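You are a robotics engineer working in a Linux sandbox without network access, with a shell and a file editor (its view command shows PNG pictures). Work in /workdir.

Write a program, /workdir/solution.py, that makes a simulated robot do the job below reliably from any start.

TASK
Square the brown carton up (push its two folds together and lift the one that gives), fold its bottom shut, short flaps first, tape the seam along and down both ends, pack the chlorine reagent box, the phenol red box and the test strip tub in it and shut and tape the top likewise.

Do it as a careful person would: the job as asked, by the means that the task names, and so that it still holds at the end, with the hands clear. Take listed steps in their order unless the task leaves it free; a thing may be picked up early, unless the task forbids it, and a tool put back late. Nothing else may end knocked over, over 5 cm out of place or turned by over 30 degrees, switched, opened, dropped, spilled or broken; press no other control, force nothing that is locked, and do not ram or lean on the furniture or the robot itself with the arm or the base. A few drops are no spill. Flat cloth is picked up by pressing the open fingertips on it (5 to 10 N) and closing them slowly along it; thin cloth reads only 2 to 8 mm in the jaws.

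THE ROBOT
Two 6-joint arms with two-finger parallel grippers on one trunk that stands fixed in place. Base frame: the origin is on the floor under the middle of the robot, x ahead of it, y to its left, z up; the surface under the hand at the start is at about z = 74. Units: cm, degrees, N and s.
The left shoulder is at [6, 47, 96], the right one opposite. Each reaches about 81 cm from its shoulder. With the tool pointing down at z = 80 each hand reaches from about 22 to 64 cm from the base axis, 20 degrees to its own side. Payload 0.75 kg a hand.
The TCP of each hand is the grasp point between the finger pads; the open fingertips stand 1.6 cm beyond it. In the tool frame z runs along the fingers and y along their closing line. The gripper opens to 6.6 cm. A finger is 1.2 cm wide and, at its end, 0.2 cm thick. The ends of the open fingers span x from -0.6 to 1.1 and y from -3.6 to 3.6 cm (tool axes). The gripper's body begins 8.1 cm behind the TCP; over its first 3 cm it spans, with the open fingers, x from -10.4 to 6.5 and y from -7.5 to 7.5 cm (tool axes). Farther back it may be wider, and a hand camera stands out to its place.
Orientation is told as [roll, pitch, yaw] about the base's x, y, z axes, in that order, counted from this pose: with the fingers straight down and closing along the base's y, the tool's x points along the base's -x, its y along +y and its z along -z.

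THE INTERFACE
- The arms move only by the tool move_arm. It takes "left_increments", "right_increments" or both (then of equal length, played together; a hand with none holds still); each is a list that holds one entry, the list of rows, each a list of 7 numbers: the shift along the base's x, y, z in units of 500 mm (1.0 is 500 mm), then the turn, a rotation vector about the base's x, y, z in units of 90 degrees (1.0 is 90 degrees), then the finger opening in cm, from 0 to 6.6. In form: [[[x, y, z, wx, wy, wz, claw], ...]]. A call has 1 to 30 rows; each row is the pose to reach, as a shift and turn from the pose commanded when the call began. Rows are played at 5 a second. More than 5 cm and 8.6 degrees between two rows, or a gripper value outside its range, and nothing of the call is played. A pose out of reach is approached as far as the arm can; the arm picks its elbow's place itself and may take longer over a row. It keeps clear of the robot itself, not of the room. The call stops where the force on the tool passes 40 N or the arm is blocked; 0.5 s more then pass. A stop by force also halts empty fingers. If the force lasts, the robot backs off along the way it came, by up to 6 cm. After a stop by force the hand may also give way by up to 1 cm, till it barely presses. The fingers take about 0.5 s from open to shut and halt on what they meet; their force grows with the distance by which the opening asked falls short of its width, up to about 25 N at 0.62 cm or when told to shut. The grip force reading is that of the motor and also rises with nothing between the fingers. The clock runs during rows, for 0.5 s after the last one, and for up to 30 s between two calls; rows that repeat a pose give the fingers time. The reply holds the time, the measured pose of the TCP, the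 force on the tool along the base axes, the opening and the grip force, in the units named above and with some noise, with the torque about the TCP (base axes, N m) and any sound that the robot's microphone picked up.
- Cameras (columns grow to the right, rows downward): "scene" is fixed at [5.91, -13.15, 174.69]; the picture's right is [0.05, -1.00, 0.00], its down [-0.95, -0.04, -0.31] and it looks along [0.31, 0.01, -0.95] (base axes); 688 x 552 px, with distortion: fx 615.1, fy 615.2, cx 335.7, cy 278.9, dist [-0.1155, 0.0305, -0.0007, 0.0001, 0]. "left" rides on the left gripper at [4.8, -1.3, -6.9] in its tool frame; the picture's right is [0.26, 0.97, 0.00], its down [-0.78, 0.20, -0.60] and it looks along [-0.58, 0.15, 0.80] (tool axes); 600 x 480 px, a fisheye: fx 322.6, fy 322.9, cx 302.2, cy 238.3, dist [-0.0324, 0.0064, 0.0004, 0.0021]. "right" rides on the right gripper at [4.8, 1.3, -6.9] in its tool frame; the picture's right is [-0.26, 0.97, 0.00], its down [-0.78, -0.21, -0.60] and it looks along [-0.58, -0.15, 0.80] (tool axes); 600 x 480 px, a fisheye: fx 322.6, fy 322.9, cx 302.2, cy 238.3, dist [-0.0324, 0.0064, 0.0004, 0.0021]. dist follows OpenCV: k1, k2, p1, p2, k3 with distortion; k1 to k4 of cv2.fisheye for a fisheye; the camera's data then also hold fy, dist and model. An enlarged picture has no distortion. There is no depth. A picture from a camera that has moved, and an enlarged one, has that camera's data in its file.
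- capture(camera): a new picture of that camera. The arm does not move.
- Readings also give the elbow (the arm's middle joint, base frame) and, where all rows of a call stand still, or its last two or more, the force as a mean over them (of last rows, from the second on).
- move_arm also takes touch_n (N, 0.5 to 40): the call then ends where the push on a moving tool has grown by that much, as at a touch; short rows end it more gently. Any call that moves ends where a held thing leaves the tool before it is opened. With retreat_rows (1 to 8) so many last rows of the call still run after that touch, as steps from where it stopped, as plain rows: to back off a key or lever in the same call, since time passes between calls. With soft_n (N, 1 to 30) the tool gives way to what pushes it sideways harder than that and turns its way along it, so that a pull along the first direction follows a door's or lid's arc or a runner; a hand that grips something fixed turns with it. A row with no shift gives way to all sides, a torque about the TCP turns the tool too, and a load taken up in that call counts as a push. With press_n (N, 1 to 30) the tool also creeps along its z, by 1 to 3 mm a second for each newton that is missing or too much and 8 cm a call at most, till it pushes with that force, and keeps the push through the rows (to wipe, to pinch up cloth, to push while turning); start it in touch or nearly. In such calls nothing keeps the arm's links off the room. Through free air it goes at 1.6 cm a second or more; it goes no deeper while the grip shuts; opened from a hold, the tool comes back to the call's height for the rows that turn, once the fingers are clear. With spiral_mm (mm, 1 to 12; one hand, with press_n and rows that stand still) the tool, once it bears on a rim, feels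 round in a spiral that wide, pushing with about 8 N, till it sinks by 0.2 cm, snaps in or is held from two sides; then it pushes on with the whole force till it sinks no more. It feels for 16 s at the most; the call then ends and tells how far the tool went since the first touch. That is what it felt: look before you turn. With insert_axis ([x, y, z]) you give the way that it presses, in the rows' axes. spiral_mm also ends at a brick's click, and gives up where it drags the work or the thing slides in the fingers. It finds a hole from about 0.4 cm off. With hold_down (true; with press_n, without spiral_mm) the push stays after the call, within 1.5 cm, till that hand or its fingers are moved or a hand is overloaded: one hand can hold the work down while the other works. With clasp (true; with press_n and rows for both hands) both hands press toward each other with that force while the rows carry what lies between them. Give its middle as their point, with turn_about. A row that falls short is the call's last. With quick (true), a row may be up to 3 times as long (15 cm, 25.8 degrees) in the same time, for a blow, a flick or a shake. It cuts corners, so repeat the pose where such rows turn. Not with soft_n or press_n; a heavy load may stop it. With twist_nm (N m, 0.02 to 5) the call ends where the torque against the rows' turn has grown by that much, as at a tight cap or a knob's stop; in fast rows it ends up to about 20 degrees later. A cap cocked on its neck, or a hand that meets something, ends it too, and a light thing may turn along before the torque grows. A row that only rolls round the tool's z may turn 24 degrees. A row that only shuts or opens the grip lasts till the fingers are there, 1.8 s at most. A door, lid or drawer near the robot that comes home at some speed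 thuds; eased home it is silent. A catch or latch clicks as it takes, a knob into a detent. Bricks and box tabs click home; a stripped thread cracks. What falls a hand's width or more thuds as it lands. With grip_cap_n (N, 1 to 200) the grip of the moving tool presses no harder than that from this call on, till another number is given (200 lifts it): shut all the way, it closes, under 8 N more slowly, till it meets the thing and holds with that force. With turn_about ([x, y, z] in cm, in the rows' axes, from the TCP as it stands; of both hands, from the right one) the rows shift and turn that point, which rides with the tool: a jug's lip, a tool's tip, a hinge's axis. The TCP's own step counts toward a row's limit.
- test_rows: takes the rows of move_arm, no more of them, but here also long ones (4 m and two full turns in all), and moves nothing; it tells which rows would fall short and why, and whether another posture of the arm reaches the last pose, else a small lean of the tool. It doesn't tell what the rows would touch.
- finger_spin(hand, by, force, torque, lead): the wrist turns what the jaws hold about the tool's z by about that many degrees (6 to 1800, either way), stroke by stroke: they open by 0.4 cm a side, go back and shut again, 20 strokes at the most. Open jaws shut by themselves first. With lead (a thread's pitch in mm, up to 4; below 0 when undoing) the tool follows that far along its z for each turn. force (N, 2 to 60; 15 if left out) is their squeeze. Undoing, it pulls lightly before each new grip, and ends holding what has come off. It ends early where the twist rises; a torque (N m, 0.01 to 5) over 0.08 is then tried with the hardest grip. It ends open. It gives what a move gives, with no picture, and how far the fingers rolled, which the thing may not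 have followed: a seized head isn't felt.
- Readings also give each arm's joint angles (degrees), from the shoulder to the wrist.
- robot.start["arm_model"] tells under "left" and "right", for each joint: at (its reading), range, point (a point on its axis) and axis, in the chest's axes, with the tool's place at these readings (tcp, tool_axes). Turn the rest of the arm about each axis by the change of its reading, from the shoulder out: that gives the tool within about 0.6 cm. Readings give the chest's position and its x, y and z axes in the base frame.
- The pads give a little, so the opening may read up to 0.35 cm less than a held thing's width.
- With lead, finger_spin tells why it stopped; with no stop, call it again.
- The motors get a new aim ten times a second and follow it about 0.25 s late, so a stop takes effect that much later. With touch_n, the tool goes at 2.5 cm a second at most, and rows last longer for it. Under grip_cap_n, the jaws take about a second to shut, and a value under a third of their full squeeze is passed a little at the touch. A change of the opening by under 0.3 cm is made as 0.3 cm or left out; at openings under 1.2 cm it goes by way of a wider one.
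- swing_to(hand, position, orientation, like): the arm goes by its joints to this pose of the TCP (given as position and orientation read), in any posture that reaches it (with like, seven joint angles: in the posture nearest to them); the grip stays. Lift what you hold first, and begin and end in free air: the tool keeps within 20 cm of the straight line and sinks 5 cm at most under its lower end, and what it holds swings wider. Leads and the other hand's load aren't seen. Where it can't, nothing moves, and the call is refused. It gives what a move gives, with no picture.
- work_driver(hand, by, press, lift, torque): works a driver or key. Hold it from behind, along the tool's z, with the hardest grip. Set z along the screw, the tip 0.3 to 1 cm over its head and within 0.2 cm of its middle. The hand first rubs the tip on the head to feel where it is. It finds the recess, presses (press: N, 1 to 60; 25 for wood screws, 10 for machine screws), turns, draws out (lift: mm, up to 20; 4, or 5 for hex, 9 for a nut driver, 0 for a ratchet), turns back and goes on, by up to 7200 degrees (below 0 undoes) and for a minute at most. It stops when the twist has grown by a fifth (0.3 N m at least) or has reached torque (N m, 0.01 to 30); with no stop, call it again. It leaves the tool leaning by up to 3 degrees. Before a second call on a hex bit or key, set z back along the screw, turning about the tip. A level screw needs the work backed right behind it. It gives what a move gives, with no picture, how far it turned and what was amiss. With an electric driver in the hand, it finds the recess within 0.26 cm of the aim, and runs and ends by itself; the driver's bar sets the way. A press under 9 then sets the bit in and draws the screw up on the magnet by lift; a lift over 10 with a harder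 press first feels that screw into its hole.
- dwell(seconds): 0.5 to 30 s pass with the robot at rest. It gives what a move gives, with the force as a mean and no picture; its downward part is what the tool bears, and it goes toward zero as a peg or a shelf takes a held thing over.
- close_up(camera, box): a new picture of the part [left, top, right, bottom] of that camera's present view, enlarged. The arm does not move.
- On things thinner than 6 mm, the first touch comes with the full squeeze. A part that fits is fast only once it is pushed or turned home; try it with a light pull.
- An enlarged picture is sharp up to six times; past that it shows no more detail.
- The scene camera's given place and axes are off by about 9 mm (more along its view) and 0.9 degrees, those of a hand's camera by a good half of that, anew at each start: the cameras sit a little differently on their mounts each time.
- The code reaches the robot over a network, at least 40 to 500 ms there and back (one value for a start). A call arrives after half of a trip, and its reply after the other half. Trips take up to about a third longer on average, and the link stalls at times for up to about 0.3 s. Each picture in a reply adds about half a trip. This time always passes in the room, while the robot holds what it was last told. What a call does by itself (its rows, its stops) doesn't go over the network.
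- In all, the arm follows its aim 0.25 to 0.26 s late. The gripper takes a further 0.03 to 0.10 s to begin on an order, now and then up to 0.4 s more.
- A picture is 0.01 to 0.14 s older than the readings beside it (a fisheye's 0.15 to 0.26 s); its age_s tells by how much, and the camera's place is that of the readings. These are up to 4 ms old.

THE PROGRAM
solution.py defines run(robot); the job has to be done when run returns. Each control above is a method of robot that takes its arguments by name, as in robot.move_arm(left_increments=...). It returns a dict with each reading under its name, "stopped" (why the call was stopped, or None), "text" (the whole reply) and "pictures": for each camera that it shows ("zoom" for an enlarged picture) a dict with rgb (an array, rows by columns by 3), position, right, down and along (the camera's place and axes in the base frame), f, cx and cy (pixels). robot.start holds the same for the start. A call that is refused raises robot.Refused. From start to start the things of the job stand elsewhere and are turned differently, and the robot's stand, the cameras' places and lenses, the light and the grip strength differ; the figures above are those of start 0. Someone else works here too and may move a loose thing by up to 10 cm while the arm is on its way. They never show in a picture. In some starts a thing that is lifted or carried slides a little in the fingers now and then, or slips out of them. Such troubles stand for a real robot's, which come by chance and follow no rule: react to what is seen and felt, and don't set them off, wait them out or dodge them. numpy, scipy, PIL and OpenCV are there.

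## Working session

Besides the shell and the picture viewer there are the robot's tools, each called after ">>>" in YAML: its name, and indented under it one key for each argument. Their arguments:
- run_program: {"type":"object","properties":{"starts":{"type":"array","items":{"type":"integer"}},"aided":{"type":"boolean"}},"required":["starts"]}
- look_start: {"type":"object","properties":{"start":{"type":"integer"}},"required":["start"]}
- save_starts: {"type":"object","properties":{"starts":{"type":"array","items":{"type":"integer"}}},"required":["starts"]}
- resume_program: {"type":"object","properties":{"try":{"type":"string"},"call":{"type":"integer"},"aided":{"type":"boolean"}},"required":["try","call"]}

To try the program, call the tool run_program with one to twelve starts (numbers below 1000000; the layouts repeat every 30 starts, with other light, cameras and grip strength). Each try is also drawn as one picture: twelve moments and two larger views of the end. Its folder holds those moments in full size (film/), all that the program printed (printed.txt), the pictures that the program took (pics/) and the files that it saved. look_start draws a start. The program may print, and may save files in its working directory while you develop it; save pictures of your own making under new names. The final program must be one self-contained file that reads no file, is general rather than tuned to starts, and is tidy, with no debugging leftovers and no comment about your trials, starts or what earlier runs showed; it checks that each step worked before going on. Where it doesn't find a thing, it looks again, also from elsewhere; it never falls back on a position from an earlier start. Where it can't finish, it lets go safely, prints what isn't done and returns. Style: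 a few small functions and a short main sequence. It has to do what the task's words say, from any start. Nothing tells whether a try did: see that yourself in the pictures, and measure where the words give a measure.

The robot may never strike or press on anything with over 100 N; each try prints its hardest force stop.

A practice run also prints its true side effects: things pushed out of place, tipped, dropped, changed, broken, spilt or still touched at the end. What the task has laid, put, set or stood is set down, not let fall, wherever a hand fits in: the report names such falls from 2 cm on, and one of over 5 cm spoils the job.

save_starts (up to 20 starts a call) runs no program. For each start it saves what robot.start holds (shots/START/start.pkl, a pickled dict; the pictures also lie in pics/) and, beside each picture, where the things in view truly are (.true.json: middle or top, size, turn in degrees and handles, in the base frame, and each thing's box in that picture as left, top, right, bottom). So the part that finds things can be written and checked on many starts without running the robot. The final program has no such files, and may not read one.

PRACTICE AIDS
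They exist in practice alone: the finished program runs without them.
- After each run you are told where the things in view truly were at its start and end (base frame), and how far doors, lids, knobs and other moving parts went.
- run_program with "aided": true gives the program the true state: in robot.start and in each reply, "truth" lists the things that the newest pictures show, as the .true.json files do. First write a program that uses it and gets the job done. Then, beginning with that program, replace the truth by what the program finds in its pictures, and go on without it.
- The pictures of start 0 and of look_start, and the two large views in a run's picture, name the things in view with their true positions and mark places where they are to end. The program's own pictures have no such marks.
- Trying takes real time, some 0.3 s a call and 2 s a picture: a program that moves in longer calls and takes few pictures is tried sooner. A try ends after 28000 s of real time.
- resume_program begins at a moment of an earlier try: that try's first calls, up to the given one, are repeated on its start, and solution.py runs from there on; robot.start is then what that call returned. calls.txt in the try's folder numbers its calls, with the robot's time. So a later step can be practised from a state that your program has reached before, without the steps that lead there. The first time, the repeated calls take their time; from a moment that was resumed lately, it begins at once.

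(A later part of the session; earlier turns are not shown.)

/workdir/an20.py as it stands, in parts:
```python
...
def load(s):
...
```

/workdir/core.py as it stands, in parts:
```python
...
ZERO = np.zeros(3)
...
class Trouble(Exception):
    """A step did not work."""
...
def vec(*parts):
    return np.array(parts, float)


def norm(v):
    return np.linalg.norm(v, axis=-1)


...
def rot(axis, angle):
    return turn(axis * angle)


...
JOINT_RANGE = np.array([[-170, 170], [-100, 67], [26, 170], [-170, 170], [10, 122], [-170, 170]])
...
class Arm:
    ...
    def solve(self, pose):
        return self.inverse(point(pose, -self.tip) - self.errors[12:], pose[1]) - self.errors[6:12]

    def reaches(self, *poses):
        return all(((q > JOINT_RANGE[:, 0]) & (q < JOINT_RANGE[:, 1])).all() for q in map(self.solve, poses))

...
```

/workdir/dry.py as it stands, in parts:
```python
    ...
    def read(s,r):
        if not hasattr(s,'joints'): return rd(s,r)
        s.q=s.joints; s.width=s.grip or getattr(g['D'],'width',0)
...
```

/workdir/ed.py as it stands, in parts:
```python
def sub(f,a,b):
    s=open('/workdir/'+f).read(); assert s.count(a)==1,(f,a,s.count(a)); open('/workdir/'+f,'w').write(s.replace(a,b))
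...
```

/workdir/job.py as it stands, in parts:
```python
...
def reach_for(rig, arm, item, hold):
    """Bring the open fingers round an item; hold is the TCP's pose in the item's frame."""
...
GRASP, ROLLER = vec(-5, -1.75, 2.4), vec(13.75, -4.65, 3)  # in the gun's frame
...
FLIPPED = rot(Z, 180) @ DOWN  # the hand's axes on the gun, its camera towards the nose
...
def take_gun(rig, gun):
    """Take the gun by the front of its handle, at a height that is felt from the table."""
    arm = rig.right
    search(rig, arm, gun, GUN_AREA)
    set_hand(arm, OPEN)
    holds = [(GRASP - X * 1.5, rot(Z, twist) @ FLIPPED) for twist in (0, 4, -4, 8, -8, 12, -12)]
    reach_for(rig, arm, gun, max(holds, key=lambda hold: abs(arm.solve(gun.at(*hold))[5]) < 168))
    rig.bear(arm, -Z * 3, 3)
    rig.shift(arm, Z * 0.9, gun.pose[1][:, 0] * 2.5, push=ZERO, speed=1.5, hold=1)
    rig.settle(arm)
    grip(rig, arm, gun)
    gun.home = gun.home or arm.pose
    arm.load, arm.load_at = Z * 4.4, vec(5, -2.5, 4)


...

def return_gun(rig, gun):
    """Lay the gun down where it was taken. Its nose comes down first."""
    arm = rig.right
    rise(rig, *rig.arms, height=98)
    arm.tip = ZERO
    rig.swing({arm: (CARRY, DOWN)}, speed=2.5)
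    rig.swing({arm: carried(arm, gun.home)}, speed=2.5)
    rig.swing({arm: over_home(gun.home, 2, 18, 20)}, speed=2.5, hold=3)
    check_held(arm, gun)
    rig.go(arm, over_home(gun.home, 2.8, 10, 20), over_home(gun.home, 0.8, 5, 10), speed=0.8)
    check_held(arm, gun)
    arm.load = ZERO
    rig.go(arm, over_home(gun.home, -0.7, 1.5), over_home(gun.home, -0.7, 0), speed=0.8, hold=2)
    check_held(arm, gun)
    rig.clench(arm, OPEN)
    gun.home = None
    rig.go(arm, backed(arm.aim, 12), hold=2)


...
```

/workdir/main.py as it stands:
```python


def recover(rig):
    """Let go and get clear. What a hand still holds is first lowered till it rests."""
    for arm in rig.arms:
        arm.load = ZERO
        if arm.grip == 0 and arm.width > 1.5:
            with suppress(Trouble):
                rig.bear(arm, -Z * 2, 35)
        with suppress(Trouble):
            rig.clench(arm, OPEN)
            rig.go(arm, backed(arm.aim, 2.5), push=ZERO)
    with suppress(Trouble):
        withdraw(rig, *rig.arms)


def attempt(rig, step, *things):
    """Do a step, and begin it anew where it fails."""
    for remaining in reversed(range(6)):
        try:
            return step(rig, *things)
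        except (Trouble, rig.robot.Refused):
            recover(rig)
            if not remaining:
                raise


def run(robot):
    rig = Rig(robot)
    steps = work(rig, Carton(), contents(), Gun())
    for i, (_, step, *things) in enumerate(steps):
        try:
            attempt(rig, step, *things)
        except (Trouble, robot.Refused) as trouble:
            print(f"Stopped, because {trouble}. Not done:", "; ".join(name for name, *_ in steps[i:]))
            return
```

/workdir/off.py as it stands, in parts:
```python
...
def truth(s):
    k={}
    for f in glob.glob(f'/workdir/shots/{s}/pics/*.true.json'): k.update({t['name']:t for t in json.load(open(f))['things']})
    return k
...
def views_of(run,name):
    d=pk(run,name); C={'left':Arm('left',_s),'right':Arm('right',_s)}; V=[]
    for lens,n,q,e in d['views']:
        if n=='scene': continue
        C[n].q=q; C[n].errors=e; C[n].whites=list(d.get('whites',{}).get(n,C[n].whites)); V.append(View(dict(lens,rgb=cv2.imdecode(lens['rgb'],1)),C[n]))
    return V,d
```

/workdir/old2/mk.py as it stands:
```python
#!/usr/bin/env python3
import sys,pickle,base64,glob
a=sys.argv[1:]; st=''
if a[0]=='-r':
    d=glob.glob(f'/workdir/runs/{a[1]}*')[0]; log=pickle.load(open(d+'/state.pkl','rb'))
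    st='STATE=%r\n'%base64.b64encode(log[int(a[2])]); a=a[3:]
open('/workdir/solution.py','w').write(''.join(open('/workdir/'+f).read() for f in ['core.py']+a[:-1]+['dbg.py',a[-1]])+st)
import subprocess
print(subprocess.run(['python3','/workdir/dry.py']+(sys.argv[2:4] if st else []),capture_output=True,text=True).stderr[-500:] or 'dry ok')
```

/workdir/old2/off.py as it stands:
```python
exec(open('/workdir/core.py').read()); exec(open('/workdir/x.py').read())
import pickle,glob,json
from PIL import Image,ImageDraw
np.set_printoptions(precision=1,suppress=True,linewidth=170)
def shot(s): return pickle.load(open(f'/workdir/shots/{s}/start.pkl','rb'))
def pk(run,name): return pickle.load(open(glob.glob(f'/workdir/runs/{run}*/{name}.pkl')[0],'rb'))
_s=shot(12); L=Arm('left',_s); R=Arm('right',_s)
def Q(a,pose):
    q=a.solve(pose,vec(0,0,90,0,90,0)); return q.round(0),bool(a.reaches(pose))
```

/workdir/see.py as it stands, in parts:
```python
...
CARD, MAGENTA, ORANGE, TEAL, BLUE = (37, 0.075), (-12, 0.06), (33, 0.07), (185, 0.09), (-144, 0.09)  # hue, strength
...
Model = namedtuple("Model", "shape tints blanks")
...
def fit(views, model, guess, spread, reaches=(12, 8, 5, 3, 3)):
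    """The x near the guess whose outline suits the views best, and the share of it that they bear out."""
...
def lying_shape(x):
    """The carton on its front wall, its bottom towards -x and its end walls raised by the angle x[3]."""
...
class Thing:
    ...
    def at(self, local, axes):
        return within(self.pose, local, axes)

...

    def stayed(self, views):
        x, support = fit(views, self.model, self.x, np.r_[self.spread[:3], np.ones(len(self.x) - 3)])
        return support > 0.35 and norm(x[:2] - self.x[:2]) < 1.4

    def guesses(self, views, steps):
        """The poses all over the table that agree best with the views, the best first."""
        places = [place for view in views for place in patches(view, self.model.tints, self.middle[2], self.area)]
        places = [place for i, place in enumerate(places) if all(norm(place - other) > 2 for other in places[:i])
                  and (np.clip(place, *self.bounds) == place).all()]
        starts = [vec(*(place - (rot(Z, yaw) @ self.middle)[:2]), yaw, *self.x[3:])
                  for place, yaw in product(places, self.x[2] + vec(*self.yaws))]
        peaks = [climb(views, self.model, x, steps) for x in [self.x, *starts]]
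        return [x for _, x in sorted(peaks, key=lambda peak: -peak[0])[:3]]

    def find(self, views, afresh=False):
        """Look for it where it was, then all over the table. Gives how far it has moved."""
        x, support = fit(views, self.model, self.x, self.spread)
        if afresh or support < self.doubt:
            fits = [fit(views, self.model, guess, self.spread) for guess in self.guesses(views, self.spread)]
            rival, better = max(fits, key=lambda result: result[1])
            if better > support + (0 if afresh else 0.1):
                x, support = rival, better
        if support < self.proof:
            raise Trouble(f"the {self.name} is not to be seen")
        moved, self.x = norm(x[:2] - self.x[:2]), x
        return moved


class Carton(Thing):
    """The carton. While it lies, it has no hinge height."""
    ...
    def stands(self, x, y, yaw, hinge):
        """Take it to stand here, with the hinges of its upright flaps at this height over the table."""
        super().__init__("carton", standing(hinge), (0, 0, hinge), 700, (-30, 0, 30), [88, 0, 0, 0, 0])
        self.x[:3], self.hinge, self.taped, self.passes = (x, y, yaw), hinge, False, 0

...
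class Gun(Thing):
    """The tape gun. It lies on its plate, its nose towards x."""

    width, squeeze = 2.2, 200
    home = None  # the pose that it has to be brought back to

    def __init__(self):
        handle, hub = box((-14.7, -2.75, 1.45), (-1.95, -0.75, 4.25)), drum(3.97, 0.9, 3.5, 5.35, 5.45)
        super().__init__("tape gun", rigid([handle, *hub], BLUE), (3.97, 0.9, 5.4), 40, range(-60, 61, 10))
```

```bash
cd /workdir && cat mk.py; cat x1.py x10.py; cat ed.py; ls runs/137_start125 | head -20; ls runs/137_start125 | wc -l; nproc
```

```text
#!/usr/bin/env python3
"""mk.py [-r TRY STEP] [-l LAST] [-s] [extra.py]"""
import sys,pickle,base64,glob,subprocess
a=sys.argv[1:]; tail='FIRST,LAST=0,99\n'; first=0; last=99; st=''; ex=''; dry=[]
while a:
    k=a.pop(0)
    if k=='-r':
        d=glob.glob(f'/workdir/runs/{a.pop(0)}*')[0]; tag=a.pop(0); tag=int(tag) if tag.isdigit() else tag; b=pickle.load(open(d+'/state.pkl','rb'))[tag]
        first=tag if isinstance(tag,int) else 99; st+='STATE=%r\n'%base64.b64encode(b); print('resume',d.split('/')[-1],'call',pickle.loads(b)[2]); dry=[d.split('start')[-1]]
    elif k=='-R':
        first=int(a.pop(0)); S=[]
        T=a.pop(0).split(','); st+='TRIES=%r\n'%T
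        for t in T:
            d=glob.glob(f'/workdir/runs/{t}')[0]; b=pickle.load(open(d+'/state.pkl','rb'))[first]; S.append(base64.b64encode(b)); print('resume',t,'call',pickle.loads(b)[2]); dry=[d.split('start')[-1]]
        st+='STATES=%r\nSTATE=STATES[-1]\n'%S
    elif k=='-l': last=int(a.pop(0))
    elif k=='-t': st+='TRACE=%r\n'%a.pop(0).split(',')
    elif k=='-c': st+='CAP=%d\n'%int(a.pop(0))
    elif k=='-s': st+='STRICT=1\n'
    else: ex+=open(k).read()
src=''.join(open('/workdir/'+f).read() for f in ('core.py','see.py','job.py','main.py','dbg.py'))+ex+f'FIRST,LAST={first},{last}\n'+st
open('/workdir/solution.py','w').write(src)
r=subprocess.run(['python3','/workdir/dry.py']+dry,capture_output=True,text=True); print(r.stdout[-1500:],r.stderr[-1200:])
_pl=Rig.play
def pl(rig,tracks,*a,**k):
    _pl(rig,tracks,*a,**k); st=traceback.extract_stack()
    fs=[f for f in st if f.name in ('roll_wall','tape_seam','flatten','clear_gun','tape_far_end','bring_gun','take_gun','lay_strip','lift_gun','return_gun')]
    if fs and not any(f.name in('settle','search','bear','recover','reach_for') for f in st) and 'blue tape gun' in D.known and rig.right in tracks and D.things[0].hinge:
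        c=D.things[0]; F=c.facing(ZERO,np.eye(3)); o=f'{(fs[-1].line or "")[4:30]}|'; arm=rig.right
        o+=f" {((arm.pose[0]-F[0])@F[1]).round(1)} e{(arm.error@F[1]).round(1)}"
        gtrue(rig,o+f" T{D.last['right_ft_torque'][1]} F{norm(vec(*D.last['right_force'])):.0f} C{(true_x(c)-c.x[:3]+getattr(D,'gauge',0)).round(1)}")
    fs=[f for f in st if f.name=='lower_in']
    if fs and not any(f.name in('settle','search','pick','swivel') for f in st) and 'brown carton' in D.known:
        c=D.things[0]; F=c.facing(ZERO,np.eye(3)); arm=rig.left; t=true_x(c); T=on_table(*t[:2],wrap(t[2],90))
        o=f'{(fs[-1].line or "")[4:26]}| {((arm.pose[0]-F[0])@F[1]+Z*c.hinge).round(1)} e{(arm.error@F[1]).round(1)} F{np.round(D.last["left_force"])} w{arm.width} C{(t-c.x[:3]).round(1)}'
        for it in D.things[1:4]:
            k=D.known[it.name]; p=(vec(*k['centre'])-T[0])@T[1]
            if norm(p[:2])<13: o+=f" {it.name[:2]}{p.round(1)}y{wrap(k['yaw']-t[2],180):.0f}t{k['tilt']}"
        say(o,flaps().replace('bb=90','').replace('fb=90','').replace('lb=90','').replace('rb=90',''),D.heard[:] or ''); D.heard.clear()


Rig.play=pl

def tape_shots(rig,carton):
    c=carton; top=c.facing(ZERO,np.eye(3)); left,right=rig.arms
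    for arm,loc,f,i in ((right,(-11,0,-3),55,20),(right,(11,0,-3),-35,50),(left,(0,0,0),0,20)):
        t=point(top,loc)
        for d in (24,28,33):
            pose=aimed(arm,t,rot(Y,-f)@leaning(arm,i),d)
            if fits(arm,pose): rig.swing({arm:pose},hold=2); snap(rig,arm,at=t,half=170); withdraw(rig,arm); break

_to=turn_over
def turn_over(rig,carton): tape_shots(rig,carton); _to(rig,carton)
def extra(rig,carton,items,gun): tape_shots(rig,carton)
def sub(f,a,b):
    s=open('/workdir/'+f).read(); assert s.count(a)==1,(f,a,s.count(a)); open('/workdir/'+f,'w').write(s.replace(a,b))
def cut(f,a,b,new):
    """replace from the start of a up to (not including) b"""
    s=open('/workdir/'+f).read(); assert s.count(a)==1,(f,a,s.count(a)); i=s.index(a); j=s.index(b,i+1) if b else len(s); open('/workdir/'+f,'w').write(s[:i]+new+s[j:])
a00.pkl
a00.png
a01.pkl
a01.png
a02.pkl
a02.png
a03.pkl
a03.png
a04.pkl
a04.png
a05.pkl
a05.png
calib.pkl
calls.txt
f0045.pkl
f0051.pkl
f0053.pkl
f0059.pkl
f0061.pkl
f0063.pkl
141
2
```

```bash
cd /workdir && grep -h calib runs/137_*/log.txt | cut -c1-220; cat > an75.py <<'EOF'
from off import *
import off,sys,re
def go(r,prior,rounds):
    d=pickle.load(open(f'runs/{r}/calib.pkl','rb')); off.pk=lambda a,b:d; V,_=off.views_of(r,'calib')
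    A={v.arm.name:v.arm for v in V}; t=d['known']['brown carton']; g=vec(*t['centre'][:2],t['yaw']+90)
    e0=np.r_[A['left'].errors,A['right'].errors]
    def shape(x):
        A['left'].errors,A['right'].errors=np.split(x[3:],2); return lying_shape([*x[:3],2])
    x,s=fit(V,Model(shape,(CARD,),0),np.r_[g,np.zeros(30)],np.r_[5,5,8,prior,prior],rounds); shape(x)
    out=[]
    fs=[f for f in sorted(glob.glob(f'runs/{r}/f0*.pkl'))]
    n=0
    for f in fs:
        dd=pickle.load(open(f,'rb'))
        if dd['name']!='carton' or not dd['hinge'] or len(dd['views'])<2: continue
        n+=1
        if n%5!=1: continue
        off.pk=lambda a,b:dd; W,_=off.views_of(r,'')
        for w in W: w.arm.errors=A[w.arm.name].errors
        th=Carton(); th.stands(0,0,0,dd['hinge']); xx,ss=fit(W,th.model,dd['x'],th.spread); out.append(ss)
    print(r,prior[9],round(s,2),(x[:3]-g).round(1),'L',x[3:18].round(1),'R',x[18:].round(1),np.round(out,2),flush=True)
for r in sys.argv[1:]:
    for w in (2,4):
        go(r,vec(*[0.35]*6,0.6,0.6,0.6,w,w,w,0.5,0.5,0.5),(50,40,30,30,20,20,12,12,8,5,3,3))
EOF
time python3 an75.py 137_start125 137_start129 137_start154
```

```text
[45] calib 0.97 17 L [0.3 -0.3 -0.5 -0.8 0.2 -0 -0.2 -0.7 -0 1.2 -1 2 0.2 0.1 -0.5] R [-0.4 -0.2 0.2 -0.4 -0.1 0 0.2 -0.1 -0.1 0.5 -1.7 0.7 -0.2 -0.1 -0]
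[50] calib 0.97 20 L [0.4 0.2 -0.1 0.2 0.5 0.1 0 -0.3 -0.2 0.6 -0.6 -3 -0.1 0.1 -0.3] R [-0.2 -0.1 0.8 -0.2 -0.6 0 -0.2 0.2 -0.1 0.2 0.4 0.2 0.1 -0.1 0.3]
[40] calib 0.99 15 L [0.6 -0.1 0.3 -0.9 -0.4 0 -0.1 -0.5 0.2 0.5 2.3 -1.9 -0.1 0.2 -0.5] R [0.3 0.1 -1 0 -0.3 0 -0.3 -0.2 0.4 2.7 2.1 1 0.1 -0.2 0.1]
[51] calib 0.98 20 L [-0.5 0.6 0.7 -0.5 0.1 0 -0.4 -0.5 0.4 1.9 0.3 -1.5 0.3 -0.2 -0.5] R [-0.3 0 0.6 -0.4 0.5 -0.1 0.3 -0 0 -2.4 0.2 -2.2 -0.3 0.2 0.1]
[43] calib 0.98 16 L [-0 0.6 0.2 -0.6 0.2 -0 -0.2 -0.6 0.8 1.7 2.4 -1.5 0.7 -0.4 -0.6] R [-0.3 -0.4 0.3 -0.3 -0.3 0.1 1.4 0.1 0.2 -7.7 -0.2 0.5 -0.7 0.4 0.3]
[45] calib 0.99 17 L [-0 -0.2 0.3 -0.1 -0.2 0.1 -0.8 -0.6 0.1 1.3 0.8 -3.4 0.1 -0.2 -0.4] R [0.8 -0.1 0.1 -0.9 0.4 -0 -0.5 0.1 -0.5 1.6 -1.1 -1.7 -0.1 0.2 -0]
[52] calib 0.93 21 L [-0.1 -0 -0.2 0.5 -0.4 -0.1 0 -0.2 -0.5 4.3 -0.4 2.6 0.4 -0.1 -0.4] R [0.2 0.4 0.2 0.2 0 -0.1 0.9 0 0.5 -7.1 1.6 -3 -0.4 0.2 0.2]
[45] calib 0.98 17 L [0.1 0.1 -0.3 -0.3 -0.2 -0 -1 -0.6 0.4 3.7 0.9 -0.4 0.4 0.1 -0.3] R [0.7 0.1 -0.4 0.6 -0.4 -0 -0 0 -0 -1 -0.1 -1.3 -0.4 -0.1 0.2]
[41] calib 0.99 15 L [0.6 0.4 -0.4 -0.5 0.2 -0.1 0.7 0.4 0.3 -3.7 0.6 1.1 -0.2 -0.2 -0.3] R [-0.7 0.3 0.5 -0.4 -0.4 0 0.2 -0.3 -0.3 0.9 1.7 2 0.2 0.1 -0.2]
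[30] calib 0.97 10 L [-0.4 -0.1 -0.5 -0.1 -0.2 -0.1 0.3 -0.2 -0 -1 -0.1 2.3 -0.1 0 -0.5] R [-0.2 0.3 0.1 0.1 0 -0.1 0.1 -0.2 -0.1 -0.2 1.1 -2.7 0.1 -0.1 -0.3]
[42] calib 0.99 16 L [-0.3 -0.2 0.2 -0.2 -0 0.3 -0.8 -0.2 0.1 4.3 -2.1 -7.9 -0.1 0.1 -0.4] R [0.5 0 -0.6 0.2 -0.4 0.2 -1 0.1 0.1 1.5 1 5.8 0.1 -0.2 0.3]
[45] calib 0.95 17 L [0.3 0.1 -1.3 -0.2 -0.3 -0 -0 -0.4 -0.1 0.1 2.4 0.2 -0.1 0.2 -0.5] R [-0.5 0.6 0.3 -0.1 -0.1 -0.2 -0.4 0.1 -0 1.3 1.8 -3 0.1 -0.2 0.1]
137_start125 2.0 0.98 [-0.6 -0.5  0.1] L [-0.   0.6  0.2 -0.5  0.2 -0.  -0.2 -0.5  0.7  1.7  2.4 -1.5  0.7 -0.5 -0.6] R [-0.3 -0.4  0.3 -0.4 -0.3  0.1  1.4  0.   0.2 -7.8 -0.2  0.5 -0.7  0.5  0.2] [0.76 0.78 0.85 0.59 0.77 0.87 0.86 0.6  0.89]
137_start125 4.0 0.98 [-0.6 -0.6  0.1] L [-0.   0.6  0.2 -0.6  0.2 -0.  -0.2 -0.6  0.8  1.7  2.4 -1.6  0.7 -0.5 -0.6] R [-0.3 -0.4  0.3 -0.4 -0.3  0.   1.4 -0.   0.2 -7.8 -0.1  0.5 -0.7  0.5  0.2] [0.76 0.78 0.85 0.57 0.76 0.88 0.86 0.61 0.89]
137_start129 2.0 0.93 [-0.4 -1.4 -0.9] L [-0.1 -0.  -0.2  0.5 -0.4 -0.1  0.  -0.2 -0.5  4.2 -0.4  2.5  0.4 -0.1 -0.4] R [ 0.2  0.4  0.2  0.2  0.1 -0.1  0.9  0.1  0.4 -7.1  1.5 -3.  -0.4  0.1  0.3] [0.95 0.84 0.93 0.97 0.97 0.76 0.89]
137_start129 4.0 0.93 [-0.4 -1.4 -0.9] L [-0.1 -0.  -0.2  0.5 -0.4 -0.   0.  -0.2 -0.5  4.2 -0.4  2.6  0.4 -0.1 -0.4] R [ 0.2  0.4  0.2  0.2  0.1 -0.1  0.9  0.1  0.4 -7.1  1.5 -3.  -0.4  0.1  0.3] [0.95 0.83 0.92 0.97 0.96 0.76 0.89]
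137_start154 2.0 0.99 [-0.1 -0.4 -0.1] L [-0.3 -0.1  0.2 -0.2 -0.   0.3 -0.8 -0.2  0.1  4.3 -2.1 -8.  -0.1  0.2 -0.4] R [ 0.4 -0.  -0.5  0.2 -0.3  0.2 -1.   0.1  0.2  1.5  1.   5.8  0.1 -0.2  0.4] [0.84 0.72 0.89 0.95 0.9  0.75 0.8 ]
137_start154 4.0 0.99 [-0.1 -0.4 -0.1] L [-0.3 -0.2  0.2 -0.2 -0.   0.1 -0.8 -0.2  0.1  4.4 -2.1 -8.2 -0.1  0.2 -0.4] R [ 0.4 -0.  -0.5  0.2 -0.3  0.1 -1.   0.   0.2  1.5  1.   6.   0.1 -0.2  0.4] [0.83 0.73 0.89 0.95 0.9  0.75 0.81]
real	0m40.171s
user	0m44.494s
sys	0m0.756s
```

```bash
cd /workdir && mkdir -p old3 && cp core.py see.py job.py main.py old3/ && ./tl 137_start133 805 870 200 | cut -c1-220; ./tl 133_start58 395 440 200 | cut -c1-220
```

```text
[805] [11.5 -41.7 16.5] e[0.1 -0.1 -0] F9 C[-0 -0 1] p49 k-0 ro [25.2 -38.9 2.9] w2.18
[808] stayed True 0.64 [0.4 -0 1.1 -0.1 0 0 0 0]
[821] [11.5 -41.5 17.1] e[0.1 0.1 0.6] F7 C[-0.1 0.1 0.6] p49 k-0 ro [-2.1 -41.3 3.4] w2.18
[822] STOP stopped in row 12 (right hand): the held thing left the tool; the commanded pose is now the measured one
[823] [8.4 -19.4 -0.4] e[0.4 0.6 0.6] F4 C[-0.1 0 0.8] p13 k-52 ro [-5.5 -46.1 8] w0.0 STALE
[824] [8.4 -19.4 -0.4] e[0.4 0.6 0.6] F3 C[-0.1 0 0.8] p13 k-52 ro [-5.5 -46.1 8] w0.0 STALE
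[825] [8.4 -19.4 -0.4] e[0.4 0.6 0.6] F3 C[-0.1 0 0.8] p13 k-52 ro [-5.5 -46.1 8] w0.0 STALE
[826] [15.3 -12.4 -3] e[0.8 0.6 1] F7 C[-0.1 0 0.8] p11 k-56 ro [-5.5 -45.8 7.9] w0.0 STALE
[827] [7.8 -17.5 6.9] e[0.6 0.5 0.9] F8 C[-0.1 0 0.8] p8 k-61 ro [-5.4 -45.3 7.7] w0.0 STALE
[828] TROUBLE the tape gun is not in the hand [tape, lay_strip, check_held]
[828] L[29.3 4.2 93] e[0.7 -0.8 1.5] F[3 -10 -0] w4.8 R[40 -25.7 91.4] e[0.6 0.3 0.9] F[6 2 3] w0.0 C[38.2, 0.9, 79.2] y-12 t90 W=90 bb=90 bt=53 fb=90 ft=53 lb=90 lt=88 rb=90 rt=88
[839] find carton lr [36.2 -6.9 76.4 91.6 88 88 57.7 58.5] err [-0.3 -0.3 -1.2] s0.79 moved 0.1 W=90 bb=90 bt=53 fb=90 ft=53 lb=90 lt=88 rb=90 rt=88
[841] NOT FOUND tape gun 0.36 [54.2 -43.8 -154]
[843] find tape g r [65.5 -32.5 -100.5] err [11.3 11.3 53.5] s0.50 moved 37.8
[845] NOT FOUND tape gun 0.29 [54.2 -43.8 -154]
[847] find tape g r [50.5 32.9 -156.4] err [-3.7 76.7 -2.4] s0.58 moved 67.0
[849] find tape g r [56.7 45.3 -172] err [2.5 89.1 -18] s0.53 moved 13.9
[849] RANGE right [56 68 19 13 86 45] [take_gun, reach_for, swing, pl]
[851] NOT FOUND tape gun 0.0 [54.2 -43.8 -154]
[851] TROUBLE the tape gun is not to be seen [tape, __enter__, wielding]
[851] L[33.6 24.5 111] e[-0.1 0.1 0.2] F[2 -0 -0] R[36.5 4.6 83.1] e[-0.1 0.1 0.3] F[-4 -7 2] C[37.1, -0.3, 79.2] y-6 t90 W=90 bb=90 bt=53 fb=90 ft=53 lb=90 lt=88 rb=90 rt=88
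[853] RANGE right [59 72 11 1 96 52] [clench, go, move, pl]
[854] RANGE right [59 70 11 1 99 52] [recover, go, move, pl]
[855] RANGE right [59 70 11 1 99 52] [withdraw, rise, move, pl]
[856] RANGE right [55 64 18 4 97 49] [recover, withdraw, swing, pl]
[861] find carton lr [36 -8.3 83.7 91.3 87.4 88 59 58.8] err [-0.3 -0.3 -0.6] s0.83 moved 1.4 W=90 bb=90 bt=53 fb=90 ft=53 lb=90 lt=88 rb=90 rt=88
[861] NOT FOUND tape gun 0.0 [54.2 -43.8 -154]
[863] find tape g r [58.6 36 -171.3] err [4.4 79.8 -17.3] s0.62 moved 9.6
[863] NOT FOUND tape gun 0.0 [54.2 -43.8 -154]
[865] find tape g r [64.5 -38.2 -150.8] err [10.3 5.6 3.2] s0.60 moved 74.4
[867] NOT FOUND tape gun 0.27 [54.2 -43.8 -154]
[869] NOT FOUND tape gun 0.25 [54.2 -43.8 -154]
[869] NOT FOUND tape gun 0.0 [54.2 -43.8 -154]
[399] [-11.5 1 2] e[0.1 -0.3 -0.6] F9 C[-0 0.5 0.6] p46 k-1 ro [-11.9 0 1.4] w2.2
[400] [-11.8 1.3 3.2] e[-0.2 0 -0] F12 C[-0 0.5 0.6] p46 k-1 ro [-12.2 0.4 2.5] w2.2
[401] [-14 1.4 2.3] e[-0.4 0.1 -0.3] F2 C[0 0.5 0.6] p46 k-1 ro [-14.1 0.3 1.6] w2.2
[402] [-14.1 1.4 -1.4] e[-0.2 0 -0.5] F1 C[0 0.5 0.6] p46 k-1 ro [-14.2 0.2 -2.2] w2.2
[403] [-11.9 1.5 -1] e[0.1 0.1 -0.1] F14 C[0 0.5 0.6] p45 k-6 ro [-13.1 -0 -2.8] w2.27 [rip]
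[404] [-11.6 1.4 -3.8] e[0.3 -0 0.2] F5 C[0 0.5 0.6] p45 k-7 ro [-13.1 -0.2 -5.9] w2.3 [rip]
[405] [-13.3 1.6 -4.1] e[-0.3 0.2 -0.1] F9 C[0 0.5 0.6] p45 k-6 ro [-14.6 0.1 -6.1] w2.3
[406] [-6.7 -17.9 5.7] e[-0.2 0.1 -0.3] F8 C[0 0.6 0.3] p48 k-6 ro [-8.6 -18.3 4.9] w2.3 [snap]
[408] [-7 -17.8 5.9] e[-0.5 0.2 -0.1] F8 C[-0 1 1.1] p47 k-6 ro [-8.7 -18.2 5.1] w2.3
[409] [10.4 -42 9.4] e[-0.1 0.2 0.1] F10 C[-0 1 1.1] p47 k-6 ro [-3.8 -39.7 -3.7] w2.3
[411] [10.3 -42 9.3] e[-0.1 0.2 -0] F8 C[-0 1 1.1] p47 k-6 ro [23.4 -48.5 -3.8] w2.3
[412] STOP stopped in row 4 (right hand): the held thing left the tool; the commanded pose is now the measured one
[413] [16.3 -38 4.1] e[0.3 0.1 1.2] F3 C[-0 1 1.1] p11 k-18 ro [14.2 -44.2 -10.7] w0.0
[414] [15.5 -38 -9.1] e[0.7 0.1 1.1] F3 C[-0 1 1.1] p2 k-15 ro [11.1 -43 -10.7] w0.0
[415] STOP stopped in row 6 (right hand): the force on the tool passed its limit at 44 N (the readings are from after the stop); the commande
[415] TROUBLE stopped in row 6 (right hand): the force on the tool passed its limit at 44 N (the readings are from after the stop); the commanded pose is now the measured one [tape, __exit__, wielding
[415] L[42.2 5.9 99.3] e[0 0 0] F[-1 0 -1] w0.0 R[43.4 -46.5 81.9] e[0 0 0] F[2 0 5] w0.0 C[35.1, -13.0, 86.6] y-11 t90 W=89 bb=90 bt=2 fb=90 lb=90 rb=90
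[425] find carton lr [36.3 -5.9 78.7 89.5 88 88 90.3 89.7] err [-0.4 -0.4 -0.5] s0.85 moved 0.7 W=89 bb=90 bt=2 fb=90 lb=90 rb=90
[427] NOT FOUND tape gun 0.24 [29.5 -39.8 -21]
[429] NOT FOUND tape gun 0.47 [29.5 -39.8 -21]
[431] NOT FOUND tape gun 0.0 [29.5 -39.8 -21]
[433] NOT FOUND tape gun 0.34 [29.5 -39.8 -21]
[435] NOT FOUND tape gun 0.29 [29.5 -39.8 -21]
[437] NOT FOUND tape gun 0.25 [29.5 -39.8 -21]
[437] NOT FOUND tape gun 0.0 [29.5 -39.8 -21]
[439] NOT FOUND tape gun 0.04 [29.5 -39.8 -21]
[439] NOT FOUND tape gun 0.0 [29.5 -39.8 -21]
[439] NOT FOUND tape gun 0.0 [29.5 -39.8 -21]
[439] NOT FOUND tape gun 0.0 [29.5 -39.8 -21]
[439] NOT FOUND tape gun 0.0 [29.5 -39.8 -21]
```

```bash
cd /workdir && python3 - <<'EOF'
from ed import *
sub('see.py','''    def stayed(self, views):''','''    def may_be_at(self, place):
        return (np.clip(place, *self.bounds) == place).all()

    def stayed(self, views):''')
sub('see.py','''        places = [place for i, place in enumerate(places) if all(norm(place - other) > 2 for other in places[:i])
                  and (np.clip(place, *self.bounds) == place).all()]''','''        places = [place for i, place in enumerate(places)
                  if self.may_be_at(place) and all(norm(place - other) > 2 for other in places[:i])]''')
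sub('see.py','''        if support < self.proof:''','''        if support < self.proof or not self.may_be_at(x[:2]):''')
sub('see.py','''    width, squeeze = 2.2, 200
''','''    bounds, width, squeeze = ((14, -85), (72, 15)), 2.2, 200
''')
sub('job.py','''    reach_for(rig, arm, gun, max(holds, key=lambda hold: abs(arm.solve(gun.at(*hold))[5]) < 168))
''','''    holds = [hold for hold in holds if arm.reaches(gun.at(*hold)) and abs(arm.solve(gun.at(*hold))[5]) < 168]
    if not holds:
        raise Trouble("the tape gun is out of reach")
    reach_for(rig, arm, gun, holds[0])
''')
sub('job.py','''            return_gun(rig, gun)
        rig.right.load = ZERO
''','''            return_gun(rig, gun)
        rig.right.load = ZERO
''')
EOF
cat > an76.py <<'EOF'
from off import *
exec(open('/workdir/job.py').read())
import os
for s in sorted(int(d) for d in os.listdir('shots') if d.isdigit()):
    t=truth(s).get('blue tape gun')
    if not t: print(s,'none'); continue
    g=Gun(); g.x=vec(*t['centre'][:2],t['yaw'])
    holds=[(GRASP - X * 1.5, rot(Z, twist) @ FLIPPED) for twist in (0, 4, -4, 8, -8, 12, -12)]
    ok=[h for h in holds if R.reaches(g.at(*h)) and abs(R.solve(g.at(*h))[5])<168]
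    q=R.solve(g.at(*(ok or holds)[0])); m=np.minimum(q-JOINT_RANGE[:,0],JOINT_RANGE[:,1]-q)
    if s<30 or len(ok)<2 or m[:5].min()<5: print(s,g.x,len(ok),q.round(0),m[:5].min().round(1))
EOF
python3 an76.py
```

```text
0 none
1 [ 40.5 -58.8  10. ] 7 [-27.  21. 128.   0.  32. 143.] 21.6
2 none
3 none
4 none
5 [ 45.9 -61.9  16. ] 7 [-28.  29. 112.   0.  40. 136.] 29.7
6 [ 49.5 -67.2  24. ] 7 [-33.  37.  94.   0.  49. 123.] 29.7
7 none
8 none
9 none
10 none
11 none
12 none
13 none
14 none
15 [ 49.  -48.2  21. ] 7 [ -8.  28. 114.   0.  39. 151.] 28.6
16 [ 42.4 -51.   -4. ] 2 [-10.  19. 131.   0.  30. 166.] 19.7
17 none
18 none
19 [ 39.6 -63.    2. ] 7 [-33.  21. 126.   0.  32. 145.] 22.3
20 [ 49.8 -45.3  -8. ] 3 [   1.   27.  116.    0.   38. -167.] 27.7
21 none
22 [ 41.8 -60.2 -10. ] 4 [-25.  21. 127.  -0.  32. 165.] 21.9
23 none
24 [ 41.  -60.3   0. ] 7 [-28.  21. 127.   0.  32. 152.] 21.9
25 none
26 none
27 none
28 none
29 [ 31.4 -56.2  32. ] 7 [-34.  14. 142.  -0.  24. 114.] 14.2
30 none
51 none
100 none
103 none
104 none
106 none
109 none
110 none
112 none
113 none
115 none
116 none
117 none
120 none
122 none
123 none
124 none
127 none
130 none
131 none
132 none
133 none
134 none
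135 none
140 none
142 none
143 none
148 none
149 none
150 none
152 [ 50.2 -53.9  -8. ] 1 [-12.  28. 113.   0.  39. 164.] 29.1
153 none
```

```bash
cd /workdir && python3 - <<'EOF'
from ed import *
sub('job.py','''    holds = [hold for hold in holds if arm.reaches(gun.at(*hold)) and abs(arm.solve(gun.at(*hold))[5]) < 168]
''','''    holds = [hold for hold in holds if arm.reaches(gun.at(*hold))]
''')
sub('job.py','''    reach_for(rig, arm, gun, holds[0])
''','''    reach_for(rig, arm, gun, max(holds, key=lambda hold: abs(arm.solve(gun.at(*hold))[5]) < 168))
''')
sub('see.py','''BLUE), (3.97, 0.9, 5.4), 40, range(-60, 61, 10))''','''BLUE), (3.97, 0.9, 5.4), 40, range(-60, 61, 10))''')
EOF
cat dry.py | head -70; python3 mk.py -c 1600 x1.py x10.py | grep -v CLEAR | tail -5; time python3 dry.py $(seq 0 29) 2>&1 | grep -v CLEAR | grep -E 'TROUB|GAVE|RANGE|== end|Error' | sort | uniq -c | sort -rn | head -40
```

```text
"""Runs solution.py against a mock that only follows the commands."""
import sys,pickle,glob,os,io,json,contextlib,numpy as np,runpy
os.makedirs('/tmp/dry',exist_ok=True); os.chdir('/tmp/dry')
for s in (sys.argv[1:] or ['12']):
    g=runpy.run_path('/workdir/solution.py'); g=g['run'].__globals__; vec=g['vec']
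    st=pickle.load(open(f'/workdir/shots/{int(s)%30}/start.pkl','rb')); known=json.load(open('/workdir/v/layouts.json'))[str(int(s)%30)]
    class Mock:
        Refused=ZeroDivisionError
        def __init__(s): s.start=dict(st,truth=[])
        def __getattr__(s,n):
            def f(**k):
                for v in (k.get('left_increments'),k.get('right_increments')):
                    if v:
                        a=np.vstack([np.zeros(7),v[0]]); r=g['Rotation'].from_rotvec(a[:,3:6]*90,degrees=True)
                        assert np.linalg.norm(np.diff(a[:,:3],axis=0),axis=1).max()*50<5 and np.degrees((r[1:]*r[:-1].inv()).magnitude()).max()<8.6,'row too long'
                return dict(s.start,stopped=None,text='',pictures=dict(st['pictures'],zoom=st['pictures']['scene']))
            return f
    rd=g['Arm'].read
    def read(s,r):
        if not hasattr(s,'joints'): return rd(s,r)
        s.q=s.joints; s.width=s.grip or getattr(g['D'],'width',0)
    g['Arm'].read=read
    def find(th,views,*a,**k):
        if not th.x[:2].any(): th.x[:3]=known[th.name]
        if hasattr(th,'width'): g['D'].width=th.width
        if th.name=='carton' and len(th.x)==4 and g['D'].calls>getattr(g['D'],'bore',1e9): th.x[:3]=44.2,-1,-2
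        import traceback
        if th.name=='carton' and len(th.x)==4 and th.x[3]<6 and 'square' in [f.name for f in traceback.extract_stack()]:
            g['D'].sq=getattr(g['D'],'sq',0)+1
            if g['D'].sq>3: th.x[3]=10
        return 0
    g['Thing'].find=find
    g['Thing'].stayed=lambda *a:True
    def guesses(th,views,*a): find(th,views); return [th.x]
    g['Thing'].guesses=guesses; g['climb']=lambda v,m,x,s:(2000,x)
    def bear(rig,arm,force,most,**k): rig.go(arm,push=force); g['D'].bore=g['D'].calls
    g['Rig'].bear=bear
    g['Rig'].look=lambda s,*c:[]
    g['fit']=lambda v,m,x,*a,**k:(np.array(x,float),1)
    g['keep']=lambda *a,**k:0; g['snap']=g['scene']=g['gtrue']=lambda *a,**k:0; g['STRICT']=1
    if os.path.exists('/workdir/dry_extra.py'): exec(open('/workdir/dry_extra.py').read())
    o=io.StringIO()
    g['LOG']=o
    try:
        with contextlib.redirect_stdout(o): g['run'](Mock())
    finally:
        L=o.getvalue().split('\n'); bad=[l for l in L if any(w in l for w in ('CRASH','RANGE','TROUBLE','GAVE','CLEAR'))]
        if os.environ.get('VERBOSE'): print(o.getvalue())
        print(s,'dry',[l for l in L if '==' in l][-1:],*bad[:5],sep='\n ' if bad else ' ')
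12
 dry
 ['[441] == end t=0']
 
      5  ['[437] == end t=0']
      4  ['[441] == end t=0']
      3  ['[442] == end t=0']
      3  ['[438] == end t=0']
      2  ['[447] == end t=0']
      2  ['[440] == end t=0']
      2  ['[439] == end t=0']
      2  ['[436] == end t=0']
      2  ['[433] == end t=0']
      2  ['[431] == end t=0']
      1  ['[445] == end t=0']
      1  ['[435] == end t=0']
      1  ['[429] == end t=0']
real	3m29.515s
user	3m24.539s
sys	0m1.064s
```

```bash
cd /workdir && cat core.py see.py job.py main.py > solution.py && cp solution.py final_A.py && python3 -c "import ast;ast.parse(open('solution.py').read())" && python3 -m pyflakes solution.py 2>&1 | head; awk 'length>120' solution.py | wc -l; wc -l solution.py; df -h /workdir | tail -1
```

```text
python3.13: No module named pyflakes
0
1530 solution.py
/dev/vda        252G   11G   71G  13% /
```

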